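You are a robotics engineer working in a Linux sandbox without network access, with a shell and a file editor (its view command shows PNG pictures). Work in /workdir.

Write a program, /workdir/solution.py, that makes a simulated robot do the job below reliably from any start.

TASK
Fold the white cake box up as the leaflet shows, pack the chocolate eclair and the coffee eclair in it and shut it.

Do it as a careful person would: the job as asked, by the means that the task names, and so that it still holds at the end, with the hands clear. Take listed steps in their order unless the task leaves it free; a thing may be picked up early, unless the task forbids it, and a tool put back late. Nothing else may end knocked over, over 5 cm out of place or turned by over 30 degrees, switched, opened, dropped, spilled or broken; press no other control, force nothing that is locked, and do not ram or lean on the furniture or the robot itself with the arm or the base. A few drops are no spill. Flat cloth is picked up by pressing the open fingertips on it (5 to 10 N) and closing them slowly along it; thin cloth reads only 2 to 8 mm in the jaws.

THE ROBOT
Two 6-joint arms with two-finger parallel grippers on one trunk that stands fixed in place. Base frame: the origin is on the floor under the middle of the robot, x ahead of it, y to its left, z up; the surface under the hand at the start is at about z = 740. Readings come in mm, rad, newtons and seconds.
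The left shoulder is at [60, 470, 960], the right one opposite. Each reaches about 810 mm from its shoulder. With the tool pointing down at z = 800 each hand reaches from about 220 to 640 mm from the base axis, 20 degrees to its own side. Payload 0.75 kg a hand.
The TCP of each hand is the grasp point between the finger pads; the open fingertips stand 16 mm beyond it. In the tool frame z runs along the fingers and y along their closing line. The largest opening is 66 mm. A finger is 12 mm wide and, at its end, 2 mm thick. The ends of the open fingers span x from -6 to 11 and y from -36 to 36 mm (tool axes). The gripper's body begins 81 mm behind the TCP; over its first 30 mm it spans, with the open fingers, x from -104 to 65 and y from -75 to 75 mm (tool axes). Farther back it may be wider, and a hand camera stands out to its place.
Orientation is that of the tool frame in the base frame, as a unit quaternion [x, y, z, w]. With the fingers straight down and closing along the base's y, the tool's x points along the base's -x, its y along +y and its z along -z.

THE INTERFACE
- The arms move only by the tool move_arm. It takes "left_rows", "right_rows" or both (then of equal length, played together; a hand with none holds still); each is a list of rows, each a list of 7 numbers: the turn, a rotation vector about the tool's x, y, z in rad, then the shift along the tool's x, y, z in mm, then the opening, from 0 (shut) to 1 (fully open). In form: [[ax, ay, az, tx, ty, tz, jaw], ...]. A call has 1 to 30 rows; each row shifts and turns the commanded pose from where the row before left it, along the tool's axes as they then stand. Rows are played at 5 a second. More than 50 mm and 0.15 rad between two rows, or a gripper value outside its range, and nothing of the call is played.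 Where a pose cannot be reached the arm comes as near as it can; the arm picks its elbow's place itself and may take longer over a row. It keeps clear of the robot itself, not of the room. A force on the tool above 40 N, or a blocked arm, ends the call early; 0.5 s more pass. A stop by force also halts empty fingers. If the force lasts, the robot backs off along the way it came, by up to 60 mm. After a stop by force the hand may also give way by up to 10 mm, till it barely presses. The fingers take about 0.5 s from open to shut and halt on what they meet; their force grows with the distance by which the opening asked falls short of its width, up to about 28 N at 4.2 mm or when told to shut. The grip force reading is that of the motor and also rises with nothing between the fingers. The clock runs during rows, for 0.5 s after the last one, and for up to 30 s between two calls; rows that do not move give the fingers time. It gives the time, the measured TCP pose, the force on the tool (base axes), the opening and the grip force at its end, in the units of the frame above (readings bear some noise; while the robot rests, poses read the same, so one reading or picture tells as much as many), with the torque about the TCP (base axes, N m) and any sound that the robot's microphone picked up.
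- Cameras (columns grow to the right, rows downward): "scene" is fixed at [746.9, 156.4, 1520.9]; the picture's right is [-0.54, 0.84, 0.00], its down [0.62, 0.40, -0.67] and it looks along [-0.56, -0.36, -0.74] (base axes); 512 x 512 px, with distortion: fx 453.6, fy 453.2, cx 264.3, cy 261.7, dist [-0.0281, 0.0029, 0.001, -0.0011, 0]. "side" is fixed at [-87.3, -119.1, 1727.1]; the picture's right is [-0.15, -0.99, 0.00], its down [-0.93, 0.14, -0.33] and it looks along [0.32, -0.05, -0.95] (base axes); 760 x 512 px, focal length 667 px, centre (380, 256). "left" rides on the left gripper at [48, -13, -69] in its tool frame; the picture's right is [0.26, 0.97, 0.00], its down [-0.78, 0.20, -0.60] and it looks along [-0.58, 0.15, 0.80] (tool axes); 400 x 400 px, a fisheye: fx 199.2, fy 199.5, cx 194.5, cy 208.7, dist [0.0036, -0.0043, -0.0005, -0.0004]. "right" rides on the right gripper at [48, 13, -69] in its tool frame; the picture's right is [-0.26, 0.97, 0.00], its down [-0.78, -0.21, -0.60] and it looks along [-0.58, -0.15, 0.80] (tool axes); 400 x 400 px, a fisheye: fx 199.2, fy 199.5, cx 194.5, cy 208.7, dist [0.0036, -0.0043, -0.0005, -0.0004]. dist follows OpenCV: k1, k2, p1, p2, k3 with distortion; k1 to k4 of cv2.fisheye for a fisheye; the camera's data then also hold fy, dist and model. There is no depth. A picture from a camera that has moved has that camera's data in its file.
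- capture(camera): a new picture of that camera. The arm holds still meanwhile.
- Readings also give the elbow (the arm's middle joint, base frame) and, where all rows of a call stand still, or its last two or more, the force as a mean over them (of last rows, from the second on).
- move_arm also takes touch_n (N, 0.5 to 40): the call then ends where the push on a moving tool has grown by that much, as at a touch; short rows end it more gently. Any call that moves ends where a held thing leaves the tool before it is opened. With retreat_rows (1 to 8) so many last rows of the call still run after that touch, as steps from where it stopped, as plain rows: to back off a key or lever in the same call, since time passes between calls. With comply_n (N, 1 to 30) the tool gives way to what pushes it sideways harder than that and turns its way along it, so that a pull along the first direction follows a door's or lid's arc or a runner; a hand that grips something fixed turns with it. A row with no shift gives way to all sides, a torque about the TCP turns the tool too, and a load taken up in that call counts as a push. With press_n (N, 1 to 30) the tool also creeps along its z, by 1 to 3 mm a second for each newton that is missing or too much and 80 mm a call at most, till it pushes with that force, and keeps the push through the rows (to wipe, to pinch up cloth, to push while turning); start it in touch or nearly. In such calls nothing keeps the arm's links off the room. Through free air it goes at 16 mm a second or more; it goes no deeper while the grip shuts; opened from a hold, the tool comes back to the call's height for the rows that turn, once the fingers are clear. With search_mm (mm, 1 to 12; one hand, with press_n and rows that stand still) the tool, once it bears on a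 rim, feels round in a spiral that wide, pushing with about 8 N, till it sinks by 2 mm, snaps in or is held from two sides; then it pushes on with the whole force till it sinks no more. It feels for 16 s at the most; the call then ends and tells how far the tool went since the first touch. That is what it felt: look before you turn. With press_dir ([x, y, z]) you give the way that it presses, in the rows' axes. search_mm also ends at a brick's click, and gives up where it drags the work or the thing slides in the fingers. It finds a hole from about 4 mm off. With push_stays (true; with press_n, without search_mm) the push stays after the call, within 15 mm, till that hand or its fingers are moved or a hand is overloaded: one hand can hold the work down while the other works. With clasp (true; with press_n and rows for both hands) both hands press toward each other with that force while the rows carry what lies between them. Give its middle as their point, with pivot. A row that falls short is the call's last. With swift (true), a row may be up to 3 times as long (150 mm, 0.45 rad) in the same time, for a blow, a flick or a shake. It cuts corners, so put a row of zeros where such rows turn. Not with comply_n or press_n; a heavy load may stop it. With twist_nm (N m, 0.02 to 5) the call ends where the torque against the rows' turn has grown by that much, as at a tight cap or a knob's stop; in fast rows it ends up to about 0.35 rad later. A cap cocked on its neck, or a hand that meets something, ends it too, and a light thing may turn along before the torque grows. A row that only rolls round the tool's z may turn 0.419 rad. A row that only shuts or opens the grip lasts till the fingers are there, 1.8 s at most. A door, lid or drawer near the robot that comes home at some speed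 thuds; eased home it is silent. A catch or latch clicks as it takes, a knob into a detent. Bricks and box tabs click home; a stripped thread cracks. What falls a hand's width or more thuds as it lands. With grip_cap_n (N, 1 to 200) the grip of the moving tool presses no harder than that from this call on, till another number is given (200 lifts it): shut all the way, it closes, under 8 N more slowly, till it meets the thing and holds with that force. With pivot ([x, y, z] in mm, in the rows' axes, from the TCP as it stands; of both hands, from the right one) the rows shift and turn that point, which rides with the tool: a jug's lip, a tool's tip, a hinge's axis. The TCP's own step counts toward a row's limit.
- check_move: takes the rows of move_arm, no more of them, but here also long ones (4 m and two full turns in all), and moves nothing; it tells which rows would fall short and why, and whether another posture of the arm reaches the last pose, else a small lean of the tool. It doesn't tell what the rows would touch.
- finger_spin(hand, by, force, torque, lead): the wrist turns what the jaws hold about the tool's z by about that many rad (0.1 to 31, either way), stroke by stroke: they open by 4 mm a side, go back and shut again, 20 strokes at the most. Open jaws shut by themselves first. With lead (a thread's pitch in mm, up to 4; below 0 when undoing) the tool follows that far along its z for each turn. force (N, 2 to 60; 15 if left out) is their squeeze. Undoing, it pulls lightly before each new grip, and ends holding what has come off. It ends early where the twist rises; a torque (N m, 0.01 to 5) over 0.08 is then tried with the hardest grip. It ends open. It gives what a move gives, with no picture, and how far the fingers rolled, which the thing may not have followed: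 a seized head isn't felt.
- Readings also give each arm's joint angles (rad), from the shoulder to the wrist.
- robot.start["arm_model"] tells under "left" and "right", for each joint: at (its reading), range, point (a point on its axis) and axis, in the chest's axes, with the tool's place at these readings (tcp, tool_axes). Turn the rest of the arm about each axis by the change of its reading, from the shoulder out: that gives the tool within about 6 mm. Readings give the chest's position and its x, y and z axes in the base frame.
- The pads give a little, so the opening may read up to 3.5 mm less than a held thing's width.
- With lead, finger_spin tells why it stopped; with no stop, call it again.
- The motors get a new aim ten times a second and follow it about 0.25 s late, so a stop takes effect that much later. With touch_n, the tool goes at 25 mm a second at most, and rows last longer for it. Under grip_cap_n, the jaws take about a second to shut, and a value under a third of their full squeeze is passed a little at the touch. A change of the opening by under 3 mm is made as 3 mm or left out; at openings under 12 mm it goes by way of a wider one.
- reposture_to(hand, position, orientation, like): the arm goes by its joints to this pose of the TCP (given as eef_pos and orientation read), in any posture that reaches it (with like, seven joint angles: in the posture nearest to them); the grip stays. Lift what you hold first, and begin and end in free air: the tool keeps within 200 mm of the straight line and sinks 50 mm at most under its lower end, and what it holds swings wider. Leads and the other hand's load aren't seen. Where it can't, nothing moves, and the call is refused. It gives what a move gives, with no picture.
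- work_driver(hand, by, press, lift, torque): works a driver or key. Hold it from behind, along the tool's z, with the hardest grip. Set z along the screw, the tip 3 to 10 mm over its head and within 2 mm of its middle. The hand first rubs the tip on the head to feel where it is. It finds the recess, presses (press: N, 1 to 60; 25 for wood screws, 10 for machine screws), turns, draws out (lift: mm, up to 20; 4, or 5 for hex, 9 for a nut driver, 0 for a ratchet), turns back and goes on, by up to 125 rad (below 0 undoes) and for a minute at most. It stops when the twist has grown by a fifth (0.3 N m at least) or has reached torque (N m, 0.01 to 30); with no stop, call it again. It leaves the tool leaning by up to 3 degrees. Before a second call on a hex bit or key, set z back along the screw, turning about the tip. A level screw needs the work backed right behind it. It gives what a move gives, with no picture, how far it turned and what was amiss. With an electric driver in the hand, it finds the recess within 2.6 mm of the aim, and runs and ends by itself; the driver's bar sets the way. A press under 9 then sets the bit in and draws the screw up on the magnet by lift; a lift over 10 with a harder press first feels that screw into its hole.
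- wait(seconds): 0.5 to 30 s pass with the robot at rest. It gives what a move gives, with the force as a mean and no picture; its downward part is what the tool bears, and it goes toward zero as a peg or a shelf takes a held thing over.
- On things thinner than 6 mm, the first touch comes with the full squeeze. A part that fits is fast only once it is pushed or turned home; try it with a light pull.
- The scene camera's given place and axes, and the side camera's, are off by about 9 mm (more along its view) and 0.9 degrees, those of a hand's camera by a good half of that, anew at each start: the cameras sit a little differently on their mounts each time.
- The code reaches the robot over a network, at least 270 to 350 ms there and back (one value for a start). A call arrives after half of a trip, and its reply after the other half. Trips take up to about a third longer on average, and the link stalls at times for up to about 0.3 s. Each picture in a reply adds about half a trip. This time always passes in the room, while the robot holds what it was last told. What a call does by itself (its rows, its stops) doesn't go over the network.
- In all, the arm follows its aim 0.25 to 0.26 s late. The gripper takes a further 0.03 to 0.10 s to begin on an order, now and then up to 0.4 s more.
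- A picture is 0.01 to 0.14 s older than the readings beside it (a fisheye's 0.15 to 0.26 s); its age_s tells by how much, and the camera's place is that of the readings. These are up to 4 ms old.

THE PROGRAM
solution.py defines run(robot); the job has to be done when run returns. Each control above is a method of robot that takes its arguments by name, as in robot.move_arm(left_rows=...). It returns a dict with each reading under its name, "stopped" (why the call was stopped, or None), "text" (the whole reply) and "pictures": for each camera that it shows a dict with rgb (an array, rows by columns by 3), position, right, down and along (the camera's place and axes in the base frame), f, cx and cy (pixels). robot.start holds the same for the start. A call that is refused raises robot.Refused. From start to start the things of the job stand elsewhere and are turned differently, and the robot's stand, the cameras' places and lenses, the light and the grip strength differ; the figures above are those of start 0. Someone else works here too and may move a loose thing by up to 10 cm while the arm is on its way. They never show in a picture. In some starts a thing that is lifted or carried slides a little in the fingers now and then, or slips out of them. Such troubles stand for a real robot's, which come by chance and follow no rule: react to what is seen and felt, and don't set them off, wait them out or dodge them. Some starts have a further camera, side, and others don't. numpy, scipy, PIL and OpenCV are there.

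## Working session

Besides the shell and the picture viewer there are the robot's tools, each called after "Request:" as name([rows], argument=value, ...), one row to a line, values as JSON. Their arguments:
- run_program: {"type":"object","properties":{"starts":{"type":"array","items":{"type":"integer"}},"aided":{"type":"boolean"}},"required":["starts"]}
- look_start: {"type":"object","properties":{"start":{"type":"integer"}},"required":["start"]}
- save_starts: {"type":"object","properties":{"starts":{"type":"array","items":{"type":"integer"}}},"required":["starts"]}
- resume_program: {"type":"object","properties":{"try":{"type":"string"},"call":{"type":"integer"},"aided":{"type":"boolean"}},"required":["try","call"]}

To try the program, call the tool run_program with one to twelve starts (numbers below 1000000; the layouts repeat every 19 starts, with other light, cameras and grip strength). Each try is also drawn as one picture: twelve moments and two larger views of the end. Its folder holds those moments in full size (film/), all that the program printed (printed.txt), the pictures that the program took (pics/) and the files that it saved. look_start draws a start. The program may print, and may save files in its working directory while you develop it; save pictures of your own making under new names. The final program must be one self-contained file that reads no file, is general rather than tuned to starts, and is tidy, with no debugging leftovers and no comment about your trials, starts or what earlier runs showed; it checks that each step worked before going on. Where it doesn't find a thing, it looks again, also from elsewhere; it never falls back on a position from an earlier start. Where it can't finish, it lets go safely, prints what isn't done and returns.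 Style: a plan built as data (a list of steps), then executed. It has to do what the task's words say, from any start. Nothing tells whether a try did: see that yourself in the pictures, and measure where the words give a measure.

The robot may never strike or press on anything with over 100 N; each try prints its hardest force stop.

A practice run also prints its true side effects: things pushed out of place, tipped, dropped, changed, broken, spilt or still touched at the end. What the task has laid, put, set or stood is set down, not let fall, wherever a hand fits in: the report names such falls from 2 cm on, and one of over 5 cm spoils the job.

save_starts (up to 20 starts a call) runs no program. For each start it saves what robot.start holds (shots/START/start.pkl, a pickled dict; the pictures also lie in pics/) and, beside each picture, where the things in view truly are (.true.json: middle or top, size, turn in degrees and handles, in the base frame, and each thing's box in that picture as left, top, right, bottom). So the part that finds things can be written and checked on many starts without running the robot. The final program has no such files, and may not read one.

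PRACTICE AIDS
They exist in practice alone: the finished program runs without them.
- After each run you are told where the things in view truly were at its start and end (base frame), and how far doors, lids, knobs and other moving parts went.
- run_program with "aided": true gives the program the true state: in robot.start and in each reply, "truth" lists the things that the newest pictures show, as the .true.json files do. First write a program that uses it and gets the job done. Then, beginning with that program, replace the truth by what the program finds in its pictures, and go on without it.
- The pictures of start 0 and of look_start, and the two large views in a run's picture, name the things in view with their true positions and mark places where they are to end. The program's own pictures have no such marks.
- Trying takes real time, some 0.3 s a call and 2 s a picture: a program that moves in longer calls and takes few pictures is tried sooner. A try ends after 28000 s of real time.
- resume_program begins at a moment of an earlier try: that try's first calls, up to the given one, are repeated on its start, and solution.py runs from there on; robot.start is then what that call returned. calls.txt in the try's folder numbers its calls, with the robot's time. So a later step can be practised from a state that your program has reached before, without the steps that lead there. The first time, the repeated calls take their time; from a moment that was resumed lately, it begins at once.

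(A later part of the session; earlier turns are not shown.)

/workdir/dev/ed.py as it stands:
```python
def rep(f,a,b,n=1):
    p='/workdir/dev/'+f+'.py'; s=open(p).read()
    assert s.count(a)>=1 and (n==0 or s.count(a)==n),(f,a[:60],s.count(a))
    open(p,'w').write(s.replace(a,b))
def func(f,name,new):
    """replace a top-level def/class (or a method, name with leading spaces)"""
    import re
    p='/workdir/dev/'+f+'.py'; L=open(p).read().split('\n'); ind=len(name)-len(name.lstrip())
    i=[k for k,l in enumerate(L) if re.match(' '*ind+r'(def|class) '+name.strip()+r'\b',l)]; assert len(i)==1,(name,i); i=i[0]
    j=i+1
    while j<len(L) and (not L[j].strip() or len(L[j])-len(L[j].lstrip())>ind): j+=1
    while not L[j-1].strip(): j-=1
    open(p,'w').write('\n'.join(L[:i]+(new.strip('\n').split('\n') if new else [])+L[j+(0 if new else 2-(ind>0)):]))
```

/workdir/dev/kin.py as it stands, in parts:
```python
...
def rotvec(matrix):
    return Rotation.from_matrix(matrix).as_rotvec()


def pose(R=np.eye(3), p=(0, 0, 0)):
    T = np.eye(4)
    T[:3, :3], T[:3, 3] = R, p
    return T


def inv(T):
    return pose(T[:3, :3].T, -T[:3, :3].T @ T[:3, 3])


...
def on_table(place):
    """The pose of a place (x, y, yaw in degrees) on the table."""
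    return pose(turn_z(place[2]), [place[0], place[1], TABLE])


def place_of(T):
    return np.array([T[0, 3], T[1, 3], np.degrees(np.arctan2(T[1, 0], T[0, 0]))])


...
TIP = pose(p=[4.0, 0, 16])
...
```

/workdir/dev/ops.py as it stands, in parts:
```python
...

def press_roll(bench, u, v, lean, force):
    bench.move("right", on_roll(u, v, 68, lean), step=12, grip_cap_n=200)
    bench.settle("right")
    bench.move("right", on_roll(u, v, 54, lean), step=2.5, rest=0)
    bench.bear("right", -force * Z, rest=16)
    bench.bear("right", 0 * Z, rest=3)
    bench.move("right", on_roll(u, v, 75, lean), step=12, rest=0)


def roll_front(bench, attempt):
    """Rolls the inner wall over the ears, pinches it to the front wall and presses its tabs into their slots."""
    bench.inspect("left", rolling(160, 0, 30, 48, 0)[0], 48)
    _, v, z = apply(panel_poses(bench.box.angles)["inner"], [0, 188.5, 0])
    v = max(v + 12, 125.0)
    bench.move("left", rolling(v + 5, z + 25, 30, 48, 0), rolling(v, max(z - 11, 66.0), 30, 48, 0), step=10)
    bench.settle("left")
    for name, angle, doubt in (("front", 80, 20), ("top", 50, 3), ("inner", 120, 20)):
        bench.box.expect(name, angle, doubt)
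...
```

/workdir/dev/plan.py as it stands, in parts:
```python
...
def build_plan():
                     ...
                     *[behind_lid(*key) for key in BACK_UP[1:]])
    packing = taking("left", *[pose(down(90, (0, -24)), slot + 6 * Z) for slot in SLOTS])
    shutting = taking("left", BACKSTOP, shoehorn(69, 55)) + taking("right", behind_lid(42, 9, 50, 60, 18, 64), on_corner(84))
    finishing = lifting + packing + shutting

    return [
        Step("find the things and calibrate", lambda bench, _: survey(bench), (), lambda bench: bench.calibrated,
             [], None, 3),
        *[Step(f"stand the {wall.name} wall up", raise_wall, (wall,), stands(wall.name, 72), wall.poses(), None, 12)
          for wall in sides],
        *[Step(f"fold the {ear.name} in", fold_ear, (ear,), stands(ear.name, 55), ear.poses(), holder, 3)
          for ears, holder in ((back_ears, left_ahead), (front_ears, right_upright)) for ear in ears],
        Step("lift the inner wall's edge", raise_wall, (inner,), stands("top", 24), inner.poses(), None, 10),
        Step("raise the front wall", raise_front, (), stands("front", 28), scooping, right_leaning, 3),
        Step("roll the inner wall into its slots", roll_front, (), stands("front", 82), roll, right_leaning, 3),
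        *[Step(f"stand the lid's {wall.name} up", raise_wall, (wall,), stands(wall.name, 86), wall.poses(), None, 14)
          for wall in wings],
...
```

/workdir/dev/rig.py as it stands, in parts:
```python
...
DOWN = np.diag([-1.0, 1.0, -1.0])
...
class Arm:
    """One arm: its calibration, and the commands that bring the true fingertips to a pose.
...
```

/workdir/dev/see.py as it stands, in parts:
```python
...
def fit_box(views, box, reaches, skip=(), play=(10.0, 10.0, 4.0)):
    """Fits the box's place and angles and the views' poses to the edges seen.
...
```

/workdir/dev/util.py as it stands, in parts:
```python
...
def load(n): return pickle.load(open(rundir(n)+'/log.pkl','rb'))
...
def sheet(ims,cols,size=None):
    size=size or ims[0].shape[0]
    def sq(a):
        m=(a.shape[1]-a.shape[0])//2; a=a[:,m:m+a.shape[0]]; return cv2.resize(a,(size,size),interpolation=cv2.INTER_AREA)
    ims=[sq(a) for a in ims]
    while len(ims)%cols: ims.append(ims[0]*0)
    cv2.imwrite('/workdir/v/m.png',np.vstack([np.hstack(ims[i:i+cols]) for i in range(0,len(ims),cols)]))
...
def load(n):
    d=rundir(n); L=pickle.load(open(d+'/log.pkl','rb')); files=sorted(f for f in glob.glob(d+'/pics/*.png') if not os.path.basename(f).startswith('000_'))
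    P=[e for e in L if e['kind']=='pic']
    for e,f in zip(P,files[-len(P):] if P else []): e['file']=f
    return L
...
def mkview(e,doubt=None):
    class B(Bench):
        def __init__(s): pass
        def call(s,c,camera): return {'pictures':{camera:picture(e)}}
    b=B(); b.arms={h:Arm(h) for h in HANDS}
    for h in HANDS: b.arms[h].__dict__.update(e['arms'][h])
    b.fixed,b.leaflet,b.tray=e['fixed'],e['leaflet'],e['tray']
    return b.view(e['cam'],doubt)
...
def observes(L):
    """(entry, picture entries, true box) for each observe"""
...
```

```bash
cd /workdir/dev && python lg.py 70 all | cut -c1-150 | sed -e 's/stand the //; s/ wall u*p* */ /'
```

```text
== /070_start12
[0] 0s 0.0 find the things and calibr |  | 284,-43,7    OK
[60] 136s 1.0 far side | fs=7 | 325,-252,6 e3   
[83] 177s 1.1 far side | fs=16 | 307,-255,8    
[101] 211s 1.2 far side | fs=33 | 304,-256,8    
[117] 246s 1.3 far side | fs=55 | 300,-257,8    
[133] 281s 1.4 far side | fs=83 | 296,-258,8    OK
[160] 341s 2.0 near side | ns=4 | 388,-295,9  s1  
[185] 383s 2.1 near side | ns=10 | 400,-294,8    
[224] 446s 2.2 near side | ns=18 | 387,-298,9    
[245] 483s 2.3 near side | ns=33 | 389,-297,9    
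[259] 512s 2.4 near side | ns=53 | 390,-297,9    
[273] 542s 2.5 near side | ns=82 | 387,-298,9    OK
[312] 625s 3.0 fold the far back ear in | fs=79 fbe=79 | 366,-188,-0    OK
[332] 673s 4.0 fold the near back ear in | ns=78 nbe=78 | 366,-189,-0 e6   OK
[377] 765s 5.0 fold the far front ear in | fs=83 ffe=77 | 364,-153,3    OK
[396] 813s 6.0 fold the near front ear in | nfe=65 | 365,-153,3    OK
[418] 866s 7.0 lift the inner wall's edge | top=2 | 365,-163,3    
[443] 920s 7.1 lift the inner wall's edge |  | 366,-171,3    
[462] 957s 7.2 lift the inner wall's edge | top=5 | 366,-181,3    
[479] 990s 7.3 lift the inner wall's edge | top=12 | 366,-188,3    
[496] 1024s 7.4 lift the inner wall's edge |  | 365,-197,3    
[511] 1050s 7.5 lift the inner wall's edge |  | 364,-204,3    
[526] 1077s 7.6 lift the inner wall's edge |  | 365,-210,4    
[541] 1104s 7.7 lift the inner wall's edge |  | 365,-217,4    
[555] 1129s 7.8 lift the inner wall's edge |  | 366,-221,4    
[569] 1154s 7.9 lift the inner wall's edge |  | 367,-224,4    
[595] 1201s 8.0 raise the front | fs=78 ns=71 nfe=68 fr=43 top=14 | 370,-222,4    OK
[643] 1314s 9.0 roll the inner into i | fs=83 ns=83 ffe=84 nfe=83 fr=58 top=56 | 343,-154,-5 e4 s4  
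[725] 1466s 9.1 roll the inner into i | in=49 | 382,-67,-3  s1  
[817] 1642s 9.2 roll the inner into i | in=39 | 351,-131,-4 e5 s3  
[893] 1782s 10.0 lid's far wing u |  | 350,-130,-5 e3   
[915] 1824s 10.1 lid's far wing u | fw=3 | 349,-128,-6    
[933] 1861s 10.2 lid's far wing u |  | 346,-127,-7    
[952] 1899s 10.3 lid's far wing u | fw=16 | 339,-125,-9    
[970] 1936s 10.4 lid's far wing u | fw=32 | 336,-122,-10    
[984] 1969s 10.5 lid's far wing u | fw=57 | 333,-121,-11  s1  
[1000] 2006s 10.6 lid's far wing u | fw=66 | 325,-119,-12    
[1015] 2042s 10.7 lid's far wing u | fw=100 | 321,-117,-14    OK
[1047] 2107s 11.0 lid's near wing  | nw=15 | 388,-183,4 e7   
[1070] 2150s 11.1 lid's near wing  | nw=31 | 389,-182,4 e4   
[1086] 2182s 11.2 lid's near wing  | nw=42 | 389,-183,4    
[1101] 2214s 11.3 lid's near wing  | nw=66 | 390,-182,5    
[1114] 2246s 11.4 lid's near wing  | fw=91 nw=98 | 395,-181,7    OK
[1131] 2285s 12.0 lid's flap up | fl=16 | 395,-173,7 e5   
[1153] 2330s 12.1 lid's flap up | fl=32 | 396,-170,7 e3   
[1169] 2362s 12.2 lid's flap up | fl=44 | 396,-167,7 e6   
[1185] 2393s 12.3 lid's flap up | fl=59 | 398,-157,7 e5   OK
[1222] 2474s 13.0 set the back ears square | fs=92 ns=92 ffe=93 nfe=94 fbe=93 nbe=91 fr=60 top=46 in=76 | 336,-96,5    OK
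[1244] 2525s 14.0 lift the lid off the table | fr=64 top=41 in=80 bk=12 | 335,-91,5 e4   OK
[1263] 2564s 15.0 raise the back | ffe=89 fr=76 top=37 in=88 bk=41 | 331,-79,4    OK
[1284] 2625s 16.0 pack the first eclair | fs=83 ns=83 ffe=84 nfe=83 fr=58 top=54 in=54 | 331,-79,4   fs:92/83 ns:92/83 ffe:89/84 nfe:92/83 fr:76/58 to
[1297] 2652s 16.1 pack the first eclair |  | 331,-74,3    the eclair is no longer there
[1309] 2677s 16.2 pack the first eclair |  | 331,-74,3    the eclair is no longer there
[1321] 2701s 16.3 pack the first eclair |  | 331,-74,3    the eclair is no longer there
[1333] 2726s 16.4 pack the first eclair |  | 331,-74,3    the eclair is no longer there
[1349] 2753s 17.0 pack the second eclair |  | 331,-74,3    the eclair is no longer there
[1361] 2777s 17.1 pack the second eclair |  | 331,-74,3    the eclair is no longer there
[1373] 2802s 17.2 pack the second eclair |  | 331,-74,3    the eclair is no longer there
[1385] 2827s 17.3 pack the second eclair |  | 331,-74,3    the eclair is no longer there
[1397] 2852s 17.4 pack the second eclair |  | 331,-74,3    the eclair is no longer there
[1413] 2880s 18.0 shut the lid | fs=67 ns=67 fbe=96 nbe=95 in=32 lid=-13 fl=56 | 327,-0,3 e5 s1  
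[1458] 2992s 18.1 shut the lid | fs=57 ns=57 fbe=104 nbe=104 fr=44 top=46 in=24 bk=75 lid=-79 fl=59 | 329,18,3 e13 s2  
[1500] 3103s 18.2 shut the lid | fs=65 ns=65 ffe=86 nfe=86 fr=25 top=72 in=47 bk=70 | 329,18,3 e5 s4 fs:57/65 ns:57/65 fr:44/25 top:46/72 in:24/47 bk:
== s/070_start2
[0] 0s 0.0 find the things and calibr |  | 342,-230,3    OK
[38] 97s 1.0 far side | fs=14 | 330,-232,4    
[64] 142s 1.1 far side | fs=30 | 324,-234,4    
[78] 173s 1.2 far side | fs=43 | 319,-235,5    
[92] 205s 1.3 far side | fs=84 | 317,-238,5    OK
[118] 264s 2.0 near side | ns=16 | 389,-175,2    
[141] 303s 2.1 near side | ns=32 | 394,-172,2    
[157] 335s 2.2 near side | ns=43 | 398,-171,1    
[173] 367s 2.3 near side | ns=83 | 397,-171,1 e4   OK
[194] 422s 3.0 fold the far back ear in | fs=81 fbe=79 | 399,-175,1 e10   OK
[214] 469s 4.0 fold the near back ear in | ns=79 nbe=80 | 399,-175,1 e6   OK
[262] 563s 5.0 fold the far front ear in | fs=84 ffe=76 | 374,-156,4 e4   OK
[281] 610s 6.0 fold the near front ear in | nfe=64 | 374,-156,4 e3   OK
[301] 660s 7.0 lift the inner wall's edge | top=10 | 374,-163,4    
[326] 714s 7.1 lift the inner wall's edge | top=17 | 375,-168,4    
[345] 750s 7.2 lift the inner wall's edge | top=23 in=3 | 375,-169,4    
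[361] 782s 7.3 lift the inner wall's edge | top=27 in=8 | 375,-171,3    OK
[383] 826s 8.0 raise the front | fs=79 ns=72 fr=37 | 376,-172,3    OK
[429] 934s 9.0 roll the inner into i | fs=89 ns=89 ffe=90 nfe=90 fr=89 top=87 in=92 | 385,-150,-8    OK
[484] 1042s 10.0 lid's far wing u |  | 385,-149,-9 e3   
[508] 1089s 10.1 lid's far wing u | fw=8 | 376,-145,-11    
[527] 1125s 10.2 lid's far wing u | fw=16 | 362,-141,-12    
[546] 1163s 10.3 lid's far wing u | fw=32 | 360,-139,-13 e8   
[561] 1197s 10.4 lid's far wing u | fw=44 | 357,-138,-14 e3   
[577] 1232s 10.5 lid's far wing u | fw=67 | 350,-139,-14 e4   
[590] 1266s 10.6 lid's far wing u | fw=100 | 346,-139,-15    OK
[626] 1336s 11.0 lid's near wing  |  | 401,-186,2 e4   
[648] 1376s 11.1 lid's near wing  | nw=16 | 405,-185,2 e6   
[667] 1411s 11.2 lid's near wing  | nw=32 | 406,-185,3 e5   
[683] 1442s 11.3 lid's near wing  | nw=43 | 408,-184,3 e5   
[698] 1473s 11.4 lid's near wing  | nw=67 | 411,-185,4 e5   
[711] 1506s 11.5 lid's near wing  | fw=87 nw=99 | 419,-183,5    OK
[728] 1544s 12.0 lid's flap up | fl=18 | 419,-175,6    
[751] 1587s 12.1 lid's flap up | fl=34 | 419,-172,6    
[767] 1619s 12.2 lid's flap up | fl=54 | 419,-171,6    OK
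[807] 1699s 13.0 set the back ears square | fbe=88 nbe=94 | 346,-87,4    OK
[829] 1749s 14.0 lift the lid off the table | bk=7 lid=10 | 346,-88,4    OK
[848] 1787s 15.0 raise the back | bk=42 | 346,-88,5    OK
[865] 1842s 16.0 pack the first eclair |  | 345,-85,5    OK
[893] 1912s 17.0 pack the second eclair |  | 345,-86,5    OK
[928] 1986s 18.0 shut the lid | nbe=89 bk=87 lid=89 fl=90 | 344,-88,5    OK
== s/070_start5
[0] 0s 0.0 find the things and calibr |  | 454,-299,4    OK
[39] 99s 1.0 far side | fs=13 | 444,-300,5    
[65] 145s 1.1 far side | fs=16 | 437,-302,5    
[80] 172s 1.2 far side | fs=33 | 437,-301,6    
[96] 207s 1.3 far side | fs=46 | 440,-301,6    
[112] 242s 1.4 far side | fs=84 | 439,-301,6    OK
[125] 281s 2.0 near side | ns=7 | 442,-302,6    
[146] 319s 2.1 near side | ns=19 | 453,-301,5    
[163] 352s 2.2 near side | ns=34 | 458,-301,5    
[177] 382s 2.3 near side | ns=44 | 462,-300,4 e4   
[193] 414s 2.4 near side | ns=83 | 461,-300,4    OK
[232] 497s 3.0 fold the far back ear in | fs=80 fbe=82 | 342,-225,12    OK
[251] 543s 4.0 fold the near back ear in | ns=80 nbe=81 | 342,-225,12    OK
[294] 631s 5.0 fold the far front ear in | fs=83 ffe=78 | 342,-199,18    OK
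[340] 731s 6.0 fold the near front ear in | nfe=62 | 341,-212,-9    OK
[361] 786s 7.0 lift the inner wall's edge | top=9 | 339,-223,-9    
[386] 840s 7.1 lift the inner wall's edge | top=16 | 337,-228,-9    
[403] 874s 7.2 lift the inner wall's edge | top=20 in=6 | 336,-230,-9    
[417] 905s 7.3 lift the inner wall's edge | in=20 | 334,-231,-9    
[433] 940s 7.4 lift the inner wall's edge | in=28 | 334,-231,-9    
[447] 972s 7.5 lift the inner wall's edge |  | 335,-229,-9    
[463] 1006s 7.6 lift the inner wall's edge | in=31 | 334,-230,-9    
[477] 1038s 7.7 lift the inner wall's edge |  | 334,-230,-9    
[493] 1072s 7.8 lift the inner wall's edge |  | 333,-233,-9    
[507] 1103s 7.9 lift the inner wall's edge |  | 333,-233,-9    
[551] 1187s 8.0 raise the front | fs=81 ns=77 ffe=80 fr=29 top=28 in=33 | 363,-223,6 e4   OK
[597] 1296s 9.0 roll the inner into i | fs=84 ns=83 ffe=83 nfe=82 fr=52 top=58 | 354,-144,-8 e4 s4  
[674] 1439s 9.1 roll the inner into i |  | 355,-122,-9  s2  
[747] 1575s 9.2 roll the inner into i |  | 359,-105,-10 e3 s5  
[826] 1722s 10.0 lid's far wing u | fw=11 | 354,-104,-11    
[847] 1762s 10.1 lid's far wing u | fw=17 | 352,-103,-11 e3   
[860] 1788s 10.2 lid's far wing u | fw=34 | 352,-102,-11 e3   
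[874] 1821s 10.3 lid's far wing u | fw=46 | 352,-102,-11    
[888] 1854s 10.4 lid's far wing u | fw=67 | 347,-104,-12 e3   
[901] 1887s 10.5 lid's far wing u | fw=100 | 345,-103,-13 e3   OK
[936] 1955s 11.0 lid's near wing  |  | 393,-188,-0    
[957] 1994s 11.1 lid's near wing  | nw=14 | 400,-188,1 e3   
[974] 2027s 11.2 lid's near wing  | nw=30 | 404,-186,1 e3   
[990] 2059s 11.3 lid's near wing  | nw=43 | 405,-186,2    
[1004] 2088s 11.4 lid's near wing  | nw=67 | 408,-186,2    
[1017] 2120s 11.5 lid's near wing  | fw=90 nw=96 | 416,-184,4 e5   OK
[1034] 2158s 12.0 lid's flap up | fl=16 | 416,-177,4    
[1057] 2200s 12.1 lid's flap up | fl=32 | 416,-174,4    
[1073] 2232s 12.2 lid's flap up | fl=44 | 417,-173,4    
[1088] 2263s 12.3 lid's flap up | fl=60 | 416,-164,4    OK
[1125] 2341s 13.0 set the back ears square | fs=79 ns=78 ffe=80 nfe=74 fbe=90 nbe=89 fr=40 | 336,-119,4    OK
[1147] 2392s 14.0 lift the lid off the table | bk=8 lid=7 | 337,-119,4 e3   OK
[1166] 2432s 15.0 raise the back | bk=47 | 337,-119,4 e4   OK
[1183] 2486s 16.0 pack the first eclair | fr=44 | 337,-118,4    OK
[1212] 2555s 17.0 pack the second eclair | ns=76 nfe=77 fr=52 bk=44 | 334,-127,5 e4   OK
[1237] 2619s 18.0 shut the lid | ffe=89 nfe=88 fbe=156 nbe=159 fw=30 nw=30 fr=54 top=61 in=43 bk=110 lid=29 fl=104 | 334,-127,5 e3 s4 ffe:80/89 nfe:77
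[1280] 2719s 18.1 shut the lid | fs=74 ffe=80 nfe=74 fbe=94 nbe=96 fr=47 top=58 in=34 bk=61 fl=69 | 347,-108,4 e7   
[1320] 2819s 18.2 shut the lid | fs=77 fw=25 nw=24 fr=44 bk=64 lid=37 fl=62 | 349,-111,6 e4   
== s/070_start7
[0] 0s 0.0 find the things and calibr |  | 359,-210,-4    OK
[54] 121s 1.0 far side | fs=9 | 349,-186,-3 e3   
[75] 160s 1.1 far side | fs=16 | 339,-186,-3 e4   
[94] 195s 1.2 far side | fs=32 | 333,-185,-2 e3   
[110] 228s 1.3 far side | fs=44 | 329,-183,-2 e4   
[126] 261s 1.4 far side | fs=84 ffe=-3 fbe=-3 | 329,-183,-3 e4   OK
[151] 316s 2.0 near side | ns=14 | 390,-156,-11 e4   
[173] 355s 2.1 near side | ns=30 | 394,-155,-12 e3   
[189] 387s 2.2 near side | ns=42 | 395,-155,-12 e3   
[203] 416s 2.3 near side | ns=84 | 393,-157,-13 e5   OK
[224] 472s 3.0 fold the far back ear in | fs=82 fbe=80 | 395,-162,-13 e6   OK
[272] 575s 4.0 fold the near back ear in | fs=84 ns=80 nbe=84 | 371,-133,-7 e3   OK
[301] 643s 5.0 fold the far front ear in | fs=78 ffe=79 | 371,-132,-7    OK
[322] 694s 6.0 fold the near front ear in | nfe=64 | 371,-131,-8    OK
[364] 784s 7.0 lift the inner wall's edge | fs=85 top=10 | 364,-188,-7 e4   
[387] 826s 7.1 lift the inner wall's edge | top=16 | 364,-195,-7    
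[406] 862s 7.2 lift the inner wall's edge | top=20 in=6 | 365,-195,-7    
[422] 896s 7.3 lift the inner wall's edge | in=20 | 365,-196,-8 e3   
[438] 928s 7.4 lift the inner wall's edge | in=26 | 364,-198,-7    
[453] 960s 7.5 lift the inner wall's edge | in=28 | 363,-203,-7    
[469] 993s 7.6 lift the inner wall's edge |  | 364,-206,-7    
[485] 1026s 7.7 lift the inner wall's edge | in=30 | 363,-211,-7    
[501] 1059s 7.8 lift the inner wall's edge | ffe=77 | 362,-213,-7    
[517] 1092s 7.9 lift the inner wall's edge |  | 362,-215,-7    
[544] 1145s 8.0 raise the front | fs=82 ns=78 ffe=81 fr=25 top=30 in=32 | 362,-216,-7    
[564] 1199s 8.1 raise the front | ns=70 fr=34 | 362,-216,-7    OK
[608] 1302s 9.0 roll the inner into i | fs=89 ns=89 ffe=90 nfe=90 fr=89 top=85 in=94 | 367,-137,-10 e5   OK
[663] 1407s 10.0 lid's far wing u | fw=4 | 363,-134,-11 e4   
[686] 1453s 10.1 lid's far wing u | fw=13 | 358,-130,-13 e4   
[705] 1491s 10.2 lid's far wing u | fw=30 | 357,-127,-14 e5   
[720] 1524s 10.3 lid's far wing u | fw=43 | 354,-124,-14 e3   
[735] 1558s 10.4 lid's far wing u | fw=67 | 352,-126,-15 e3   
[748] 1591s 10.5 lid's far wing u | fw=100 | 350,-124,-16 e4   OK
[784] 1660s 11.0 lid's near wing  | nw=16 | 386,-174,-1    
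[806] 1700s 11.1 lid's near wing  | nw=32 | 386,-174,-1    
[821] 1730s 11.2 lid's near wing  | nw=43 | 386,-175,-1    
[836] 1760s 11.3 lid's near wing  | nw=67 | 389,-178,-0 e4   
[849] 1793s 11.4 lid's near wing  | fw=88 nw=98 | 394,-177,1    OK
[881] 1857s 12.0 lid's flap up | fl=16 | 346,-97,6 e3   
[904] 1900s 12.1 lid's flap up | fl=32 | 346,-93,6 e4   
[919] 1931s 12.2 lid's flap up | fl=44 | 347,-91,6 e5   
[935] 1963s 12.3 lid's flap up | fl=59 | 346,-80,6    OK
[956] 2010s 13.0 set the back ears square | fbe=92 nbe=95 | 346,-77,6    OK
[978] 2061s 14.0 lift the lid off the table | bk=10 lid=5 | 347,-77,6    OK
[997] 2100s 15.0 raise the back | bk=44 lid=14 | 348,-77,7    OK
[1014] 2155s 16.0 pack the first eclair |  | 347,-74,7    OK
[1040] 2218s 17.0 pack the second eclair |  | 347,-74,7 e3   OK
[1068] 2281s 18.0 shut the lid | fbe=89 nbe=89 bk=87 lid=88 fl=90 | 347,-67,6 e4   OK
```

```bash
cd /workdir
python - <<'EOF'
import cv2,glob,numpy as np
print([f.split('/')[-1] for f in sorted(glob.glob('/workdir/runs/070_start2/film/*'))])
im=cv2.imread('/workdir/runs/070_start2/film.png'); print(im.shape)
EOF
```

```text
['00_0s.png', '01_166s.png', '02_552s.png', '03_812s.png', '04_1039s.png', '05_1306s.png', '06_1440s.png', '07_1657s.png', '08_1705s.png', '09_1784s.png', '10_1996s.png', '11_2086s.png']
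(1000, 1280, 3)
```

View /workdir/runs/070_start2/film.png

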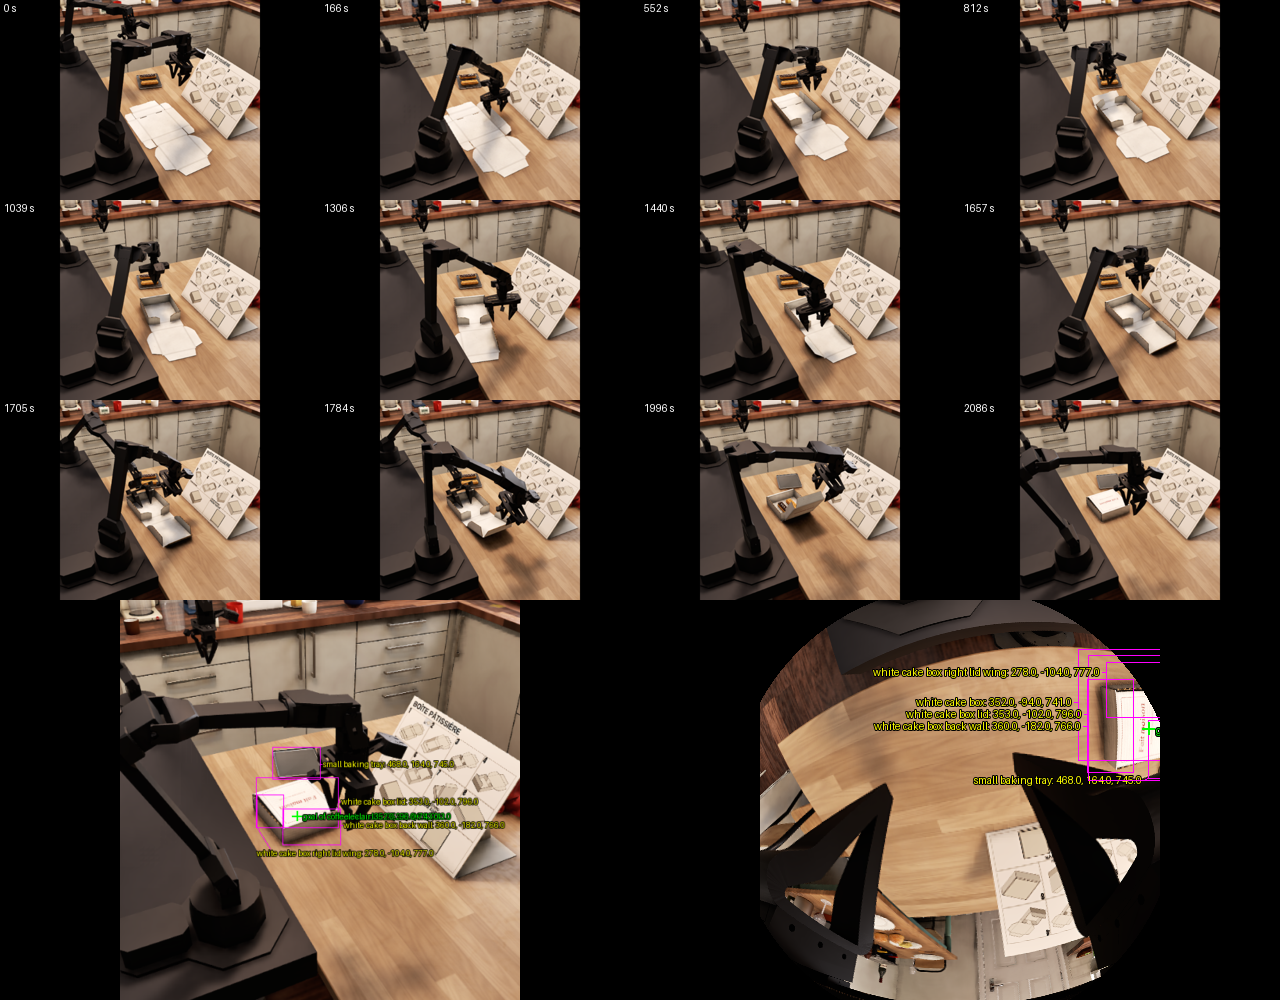

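```bash
cd /workdir/dev && for a in "70.2 435 472" "70.12 649 700" "70.5 603 640"; do echo "== $a"; python lg.py $a | grep -v "settle\|inspect" | cut -c1-170 | sed -e 's/roll_front/rf/; s/press_roll/pr/'; done
```

```text
== 70.2 435 472
436 rf:1447 l -14,162,60 e1,1,-1 w50 F-10,7,2    
437 rf:1447 l -13,148,64 e2,1,1 w50 F-12,9,3 fs=82 nfe=70 fr=47   
438 rf:1447 l -14,134,66 e1,0,1 w50 F-11,9,3 ffe=82 nfe=75 fr=56 top=32   
439 rf:1447 l -14,122,67 e1,1,-1 w50 F-11,10,2 fs=80 ffe=84 nfe=79 fr=64 top=34   
440 rf:1447 l -15,108,67 e1,2,-0 w50 F-12,11,2 ffe=86 nfe=83 fr=73 387,-152,-9  
441 rf:1447 l -15,95,67 e1,2,-0 w49 F-14,13,2 ffe=88 nfe=89 fr=82 top=36   
442 rf:1447 l -14,88,67 e2,1,-0 w49 F-13,15,3 ffe=90 nfe=95 fr=87   
443 rf:1447 l -14,76,61 e2,-3,5 w46 F-12,13,4 ns=75 ffe=97 nfe=104 fr=91 top=45 in=15   
444 rf:1447 l -14,72,53 e2,1,6 w46 F-13,18,9 ns=78 nfe=108 in=33   
445 rf:1447 l -13,67,45 e2,-3,11 w40 F-11,14,16 fs=82 ns=84 in=53   
446 rf:1447 l -16,70,27 e-0,-0,-5 w37 F-1,2,7 fs=87 ns=87 ffe=93 nfe=93 top=67 in=62   
447 rf:1447 l -17,74,20 e-1,-0,-2 w28 F3,-2,7 ffe=89 nfe=89 fr=88 top=77 in=73   
448 rf:1447 l -17,78,16 e-1,-1,-3 w18 F-6,9,5 fs=88 ns=88 top=79 in=88   
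449 rf:1447 l -18,80,16 e-2,-2,-2 w13 F-6,12,4 top=72 in=100   
450 rf:1448 l -17,81,16 e4,-1,1 w10 F-4,10,4 r -1,-16,4 e-0,-4,1 w51 F-1,-2,23 fr=90 top=70 in=109 386,-151,-8  
451 rf:1453 l -16,81,17 e4,-0,2 w10 F-3,8,6 r -1,-17,4 e-1,-4,1 w51 F2,1,2  386,-150,-8  
452 rf:1455 l -17,81,17 e3,0,2 w10 F-4,6,5 r -0,-35,75 e1,-2,2 w51 F8,8,-6    
453 rf:1458 r 60,43,111 e-1,-4,1 w0 F-14,-11,0    
456 OBS ('right',) (276, 68)  2,-1,-0 fs:92/88 ns:93/88 top:60/70 in:120/110
457 pr:1428 l -17,81,16 e3,0,1 w9 F-1,5,6 r 58,75,69 e-2,-5,1 w0 F-13,-12,3    
459 pr:1430 r 61,80,55 e1,-0,1 w0 F-1,-2,4    
460 pr:1431 r 62,80,51 e1,-0,-3 w0 F8,5,30 top=85 in=96 385,-150,-8   heard: click, click
461 pr:1432 r 62,79,51 e1,-1,-3 w0 F-3,-4,3    
462 pr:1433 r 62,80,74 e1,-0,-1 w0 F0,0,-7    
463 rf:1463 r 34,-41,115 e3,-2,0 w0 F5,4,-5    
464 rf:1464 l -23,81,11 e-3,-0,-4 w30 F-5,11,4    
465 park:1005 l -23,81,108 e-3,0,-7 w30 F3,-5,-6    
466 park:1005    
467 park:1005    
471 OBS ('right',) (379, 113)  2,0,-1 fs:94/89 nfe:86/90 top:82/85 in:99/94
472 pr:1428 r -1,77,71 e-1,-3,3 w0 F1,3,5    
== 70.12 649 700
651 rf:1447 l -12,171,60 e3,-1,2 w49 F-10,9,4 fr=44   
652 rf:1447 l -15,158,61 e0,-0,0 w49 F-10,9,3 fs=81 ffe=81 nfe=74 fr=53   
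653 rf:1447 l -15,144,65 e0,0,2 w49 F-8,11,2 ffe=82 nfe=77 fr=60   
654 rf:1447 l -16,131,68 e-1,1,1 w49 F-9,11,2 fs=80 ffe=84 nfe=81 fr=68   
655 rf:1447 l -16,121,68 e0,0,0 w49 F-10,12,3 ffe=86 nfe=84 fr=75 349,-156,-6  
656 rf:1447 l -14,107,67 e2,0,-0 w49 F-10,13,2 ffe=88 nfe=88 fr=85 top=17   
657 rf:1447 l -15,95,67 e1,2,-0 w49 F-10,14,2 ffe=94 nfe=96 fr=91 top=21 in=4   
658 rf:1447 l -15,91,65 e1,4,-2 w49 F-12,16,2 ffe=106 nfe=100 fr=93 top=23   
659 rf:1447 l -14,78,58 e1,-0,2 w49 F-11,18,5 fs=76 ffe=125 nfe=113 fr=97 top=39 in=11   
660 rf:1447 l -14,71,52 e2,-0,4 w45 F-5,11,7 r 0,-11,5 e2,0,2 w51 F-4,-5,25 fs=73 ns=73 ffe=127 nfe=130 fr=99 top=52   
661 rf:1447 l -13,66,54 e3,-5,20 w38 F1,-0,3 r 1,-11,5 e4,-1,2 w51 F2,1,2 ffe=131 nfe=132 top=54 350,-157,-6  STOP  row 8 (left hand): the force on the tool passe
662 rf:1447 l -13,66,52 e4,-5,18 w38 F-0,1,21 r 1,-11,5 e4,-1,2 w51 F3,-1,24 ffe=133   
663 rf:1447 l -13,65,53 e3,-6,20 w37 F-15,24,27 ffe=134 nfe=134 top=56   
664 rf:1447 l -13,65,53 e4,-11,31 w33 F3,-5,3 nfe=136 350,-158,-6  STOP  row 3 (left hand): the force on the tool passed i
665 rf:1447 l -13,63,54 e4,-13,31 w32 F-13,21,24 r 1,-11,4 e4,-1,1 w51 F-2,-6,27 ffe=137 nfe=138 top=58   
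666 rf:1447 l -11,66,54 e6,-15,36 w22 F-0,-0,3 in=8   STOP  row 3 (left hand): the force on the tool passed i
667 rf:1447 l -11,63,55 e6,-17,36 w19 F-10,17,25 r 2,-10,5 e5,-1,2 w51 F5,0,25    
668 rf:1447 l -11,63,56 e6,-21,38 w13 F-8,16,32 fs=75 ns=75 ffe=138 top=64 in=5   
669 rf:1448 l -11,69,55 e13,-16,40 w9 F7,-18,2 fs=81 ns=81 ffe=131 nfe=131 fr=94 top=74   STOP  row 4 (left hand): the force on the tool passed i
670 rf:1448 l -11,69,55 e13,-15,40 w10 F-1,7,26 r 1,-10,4 e5,-1,1 w51 F-4,-9,32 nfe=130   
671 rf:1453 r 1,-10,5 e4,-0,2 w51 F0,-4,11    
672 rf:1455 r -4,-31,72 e-1,-2,-1 w51 F5,5,-7    
673 rf:1458 r 58,51,108 e-0,-1,-2 w0 F-9,-8,1 fs=83 ns=83 top=77 in=3   
676 OBS ('right',) None FAILED -2,2,0 fs:89/83 ns:89/83 ffe:89/131 nfe:89/131 fr:89/94 top:60/77 in:120/3
677 pr:1428 r 60,80,65 e-0,-0,-3 w0 F-9,-8,4 nfe=131 top=79   
680 pr:1430 r 59,79,56 e-1,-1,2 w0 F-2,-2,3    
681 pr:1431 r 59,79,53 e-1,-1,-1 w0 F-3,-5,31 fs=85 ns=85 fr=93 top=86 in=-5   
682 pr:1432 r 59,79,54 e-1,-1,0 w0 F1,-1,5 ffe=133 nfe=133   
683 pr:1433 r 57,79,76 e-3,-1,1 w0 F1,1,-7    
684 rf:1458 r 59,48,111 e-1,-2,1 w0 F12,10,-4 in=-3   
687 OBS ('right',) None FAILED 0,0,0 top:77/86 in:3/-3
688 pr:1428 r 57,76,70 e-3,-2,2 w0 F-8,-9,3    
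690 pr:1430 r 61,78,54 e1,0,0 w0 F-0,-0,3    
691 pr:1431 r 61,79,54 e1,1,-0 w0 F2,0,32 fs=86 ns=86 top=89 in=-5   
692 pr:1432 r 60,79,53 e0,1,-1 w0 F-2,-3,5    
693 pr:1433 r 60,80,75 e-0,2,-0 w0 F1,1,-7    
694 rf:1458 r 59,53,112 e-1,3,2 w0 F11,11,-5    
697 OBS ('right',) None FAILED 0,0,0 top:86/89
698 pr:1428 r 61,82,68 e1,-0,0 w0 F-9,-9,4    
699 pr:1430 r 61,82,55 e1,0,1 w0 F1,1,5    
700 pr:1431 r 61,81,53 e1,-1,-1 w0 F5,1,33 top=91   
== 70.5 603 640
603 rf:1447 l -14,155,59 e1,1,1 w48 F-11,9,4 fr=31   
604 rf:1447 l -13,142,61 e2,2,-0 w48 F-9,9,3 ns=73 nfe=67 fr=39 top=29 in=35 355,-166,-8  
605 rf:1447 l -15,127,67 e0,-0,1 w48 F-12,11,2 ns=71 nfe=70 fr=47 top=31 in=37   
606 rf:1447 l -15,120,68 e0,0,0 w48 F-11,11,2 fs=83 nfe=73 fr=51   
607 rf:1447 l -15,105,67 e0,-1,-1 w48 F-12,11,2 ffe=83 nfe=76 fr=59 top=35 in=41   
608 rf:1447 l -13,92,67 e1,-0,-0 w48 F-13,13,2 nfe=79 fr=64 top=37 in=43   
609 rf:1447 l -15,87,68 e0,1,1 w48 F-13,14,4 fs=81 nfe=75 fr=56 top=33 in=40   
610 rf:1447 l -15,73,68 e-0,-5,12 w48 F-13,15,10 nfe=88 fr=66 top=45 in=45   
611 rf:1447 l -16,60,68 e-1,-11,21 w47 F-10,12,17 ns=73 ffe=88 nfe=110 fr=80 355,-167,-8  
612 rf:1447 l -16,52,64 e-1,-18,30 w38 F-8,7,28 ns=80 ffe=103 nfe=128 fr=92 top=47 in=42   
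613 rf:1447 l -16,52,63 e-2,-18,31 w38 F-5,2,32    
614 rf:1447 l -16,55,62 e-1,-19,39 w30 F6,-8,5 r -1,-10,6 e0,0,3 w51 F0,-1,5 fs=83 ns=82 top=50 in=40   STOP  row 6 (left hand): the force on the tool passed i
615 rf:1447 l -15,55,61 e-0,-19,38 w30 F-8,7,29 r 0,-10,5 e1,-0,2 w51 F-4,-5,29 ffe=108 nfe=118   
616 rf:1447 l -15,56,61 e-0,-22,42 w25 F3,-6,5 r 0,-9,6 e1,1,3 w51 F-0,-1,5 nfe=112   STOP  row 3 (left hand): the force on the tool passed i
617 rf:1447 l -13,62,45 e2,-17,26 w17 F-10,10,24 r 1,-9,5 e2,1,2 w51 F-5,-8,32 fs=90 ns=90 ffe=90 nfe=90 fr=89 top=97 in=43   
618 rf:1447 l -14,65,43 e2,-17,26 w10 F-8,6,30 in=45 356,-166,-8  
619 rf:1448 l -13,66,44 e8,-13,29 w8 F3,-5,1 r 1,-11,6 e1,2,3 w51 F1,-1,5 in=48 355,-164,-8  STOP  row 9 (left hand): the force on the tool passed i
620 rf:1448 l -13,67,43 e8,-13,28 w7 F1,-4,24 r 0,-12,5 e1,2,2 w51 F-0,-2,24 in=51   
621 rf:1453 r -0,-11,5 e0,2,2 w51 F-2,-3,12    
622 rf:1455 r -0,-32,69 e0,1,-4 w51 F8,7,-6    
623 rf:1458 r 60,47,107 e-1,0,-3 w0 F-11,-8,-0   t1 
626 OBS ('right',) (258, 12)  1,-1,0 fs:94/90 top:60/98 in:120/52
627 pr:1428 r 58,79,65 e-2,-1,-3 w0 F-10,-9,4   t1 
630 pr:1430 r 61,81,55 e1,2,1 w0 F1,1,4  355,-163,-8 t1 
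631 pr:1431 r 59,79,50 e-1,0,-4 w0 F0,-2,30 in=52  t1 
632 pr:1432 r 61,80,51 e-0,0,-3 w0 F1,0,3  354,-163,-8  
633 pr:1433 r 63,79,74 e1,0,-1 w0 F0,1,-9   t1 
634 rf:1458 r 62,49,111 e1,-0,1 w0 F12,10,-5   t1 
637 OBS ('right',) (242, 8)  1,-1,-0 fs:94/90
638 pr:1428 l -14,67,40 e7,-11,25 w7 F1,-1,18 r 61,76,68 e0,-1,0 w0 F-10,-9,3  354,-162,-8 t1 
640 pr:1430 r 61,77,56 e1,0,2 w0 F1,2,4   t1 
```

```bash
cd /workdir/dev && for a in "70.12 427 437" "70.12 449 456" "70.12 500 506" "70.12 515 521" "70.2 349 356"; do echo "== $a"; python lg.py $a | grep -v "settle\|inspect\|OBS" | cut -c1-150 ; done; python - <<'EOF'
exec(open('/workdir/dev/util.py').read())
# true hand pose error from the hand camera against the true box
for r in ('70.12','70.2','70.5','70.7'):
    L=load(r); out=[]
    for e,ps,t in observes(L):
        if e['hands']==('right',) and e['n']<560:
            v=mkview(ps[0],(0.03,8.)); T0=v.T.copy(); t.doubts={k:0 for k in t.doubts}; H=fit_box([v],t,(8,4,2,2),play=(.01,.01,.01)); A=Arm('right'); A.__dict__.update(ps[0]['arms']['right'])
            tip=inv(v.T)@inv(A.mount)@TIP; B=on_table(t.place); sd=np.sqrt(np.diag(np.linalg.inv(H)))
            out.append((round(place_of(inv(B)@A.tip()@pose(DOWN))[2]/45)*45,*(B[:3,:3].T@np.degrees(rotvec(tip[:3,:3]@A.tip()[:3,:3].T))),*(B[:3,:3].T@(tip-A.tip())[:3,3]),*(inv(B)@A.tip())[:2,3]))
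    out=np.array(out); key=np.c_[out[:,0],np.round(out[:,7]/60),np.round(out[:,8]/100)]
    for k in np.unique(key,axis=0):
        m=(key==k).all(1)
        if m.sum()>3: print(r,k,m.sum(),np.median(out[m,1:7],0),out[m,1:7].std(0))
EOF
```

```text
== 70.12 427 437
429 land:1238 r -0,164,6 e-0,1,3 w65 F2,3,4    
430 land:1239 r -1,162,2 e-1,-0,-2 w65 F-5,-8,7    
431 lift_edge:1256 r -3,156,2 e-3,3,-2 w65 F13,20,-6    
432 lift_edge:1257 r -2,156,1 e-2,1,-1 w65 F12,18,-7  364,-156,3  
433 lift_edge:1258 r -2,155,1 e-2,-0,-1 w65 F6,13,8    
434 lift_edge:1259 r -3,157,-0 e-4,-1,-2 w61 F-7,-7,15  364,-159,3  
435 lift_edge:1260 r -5,157,11 e-4,-1,-1 w58 F5,8,12 top=13 in=12 365,-160,3  
436 lift_edge:1261 r -3,153,18 e-2,-2,-2 w53 F3,6,11 top=2 in=-1 365,-161,3  
437 let_wall_go:1245 r -2,171,28 e-1,3,3 w66 F-10,-14,4  365,-163,3  
== 70.12 449 456
449 land:1239 r 1,163,2 e1,1,-2 w66 F7,10,8    
450 lift_edge:1256 r -2,155,2 e-2,2,-2 w66 F13,20,-7    
451 lift_edge:1257 r -1,155,1 e-1,2,-2 w66 F12,18,-6  365,-164,3  
452 lift_edge:1258 r -1,155,1 e-1,1,-1 w66 F4,7,8    
453 lift_edge:1259 r -1,155,0 e-1,-0,-2 w64 F4,8,16  365,-165,3  
454 lift_edge:1260 r -1,155,12 e-1,1,-1 w59 F5,8,10 top=15 in=11 365,-166,3  
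455 lift_edge:1261 r -1,153,17 e-1,-0,-2 w53 F5,8,9 top=3 in=-1 365,-168,3  
456 let_wall_go:1245 r -1,171,28 e-0,3,3 w66 F-9,-13,2  366,-171,3  
== 70.12 500 506
501 land:1238 r 0,164,6 e0,2,3 w66 F2,1,4    
502 land:1239 r -1,162,2 e-1,-0,-1 w66 F6,9,19    
503 lift_further:1272 r 1,161,1 e-3,-2,-2 w51 F-0,1,6  365,-193,4  
504 lift_further:1274 r 2,158,13 e-2,-1,0 w50 F4,5,9 top=27 in=12   
505 let_wall_go:1245 r 3,175,28 e2,0,3 w66 F-8,-12,2 top=12 in=-1 365,-197,3  
== 70.12 515 521
516 land:1238 r -0,162,4 e-0,-1,1 w66 F-2,-6,4    
517 land:1239 r -0,162,1 e-0,-1,-2 w66 F6,9,20    
518 lift_further:1272 r -1,158,1 e-1,-0,-2 w57 F8,10,6    
519 lift_further:1274 r 3,158,13 e-1,-2,-1 w50 F6,6,6 top=27 in=12 364,-201,4  
520 let_wall_go:1245 r 1,173,26 e-1,1,1 w66 F-9,-12,4 top=12 in=-1 364,-204,3  
== 70.2 349 356
350 land:1238 r -4,159,1 e-4,-5,-2 w66 F-11,-14,8    
351 land:1239 r -4,159,-1 e-4,-5,-4 w66 F5,7,25  375,-167,4  
352 lift_further:1272 r -4,156,1 e-4,-2,-2 w57 F5,8,10    
353 lift_further:1274 r -2,152,19 e-2,-1,-3 w48 F1,-1,12 top=46 in=16 375,-168,4  
354 lift_further:1274    
355 let_wall_go:1245 r -3,165,21 e-3,-2,-4 w66 F-12,-16,2 top=23 in=3 375,-169,4  
70.12 [0. 0. 2.] 6 [ 0.1 -0.1 -0.3  0.2  0.3  0.3] [0.1 0.2 0.5 1.2 0.5 2.8]
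70.12 [90. -2.  0.] 6 [-0.  0.  0. -0. -0.  0.] [0.3 0.2 0.2 1.8 1.6 1.3]
70.12 [90.  1. -0.] 7 [ 0.2 -0.  -0.   0.   0.6  0. ] [0.3 0.6 0.3 2.7 2.7 2.4]
70.12 [90.  2. -0.] 6 [ 0.   0.   0.1 -2.4  0.1 -0. ] [0.3 0.5 0.4 2.4 1.2 1.6]
70.2 [ 0. -0.  1.] 5 [-0.2 -1.3  0.1 -2.4  1.4  1. ] [0.1 0.3 0.4 1.3 0.5 0.6]
70.2 [90. -2. -0.] 5 [-0.3 -0.4  0.1 -2.2 -1.3  4.5] [0.3 0.2 0.2 1.3 2.8 2.2]
70.2 [90.  1. -0.] 6 [0.  0.2 0.1 0.7 2.  0.4] [0.1 0.8 0.3 1.4 1.3 2.2]
70.2 [90.  2.  0.] 4 [ 0.3 -0.4  0.2 -0.1  0.3  1.3] [0.1 0.3 0.2 1.2 0.9 0.8]
70.5 [ 0. -0.  1.] 9 [-0. -0. -0.  0.  0. -0.] [0.  0.2 0.2 1.  0.5 0.7]
70.5 [90. -2.  0.] 6 [-0.  0. -0. -0. -0. -0.] [0.  0.2 0.  1.3 0.  0. ]
70.5 [90.  1.  0.] 9 [ 0.  0. -0.  0. -0.  0.] [0.2 0.2 0.2 1.6 0.7 2.7]
70.5 [90.  2. -0.] 5 [-0.   0.3  0.   0.   1.4 -1. ] [0.1 0.2 0.1 0.3 0.8 0.6]
70.7 [ 0. -0.  1.] 8 [-0.  -0.1  0.1  0.6 -0.   0.8] [0.4 0.3 0.4 1.9 2.  2.6]
70.7 [90. -2. -0.] 4 [ 0.  -0.   0.2 -0.8  0.1  0.2] [0.5 0.3 0.4 2.1 2.6 1.6]
70.7 [90.  1.  0.] 5 [ 0.  -0.3 -0.2  0.2  0.   0. ] [0.3 0.5 0.6 1.8 2.3 1.7]
70.7 [90.  2. -0.] 6 [ 0.  -0.  -0.1 -0.   0.2 -0.1] [0.1 0.3 0.2 1.3 1.2 0.8]
```

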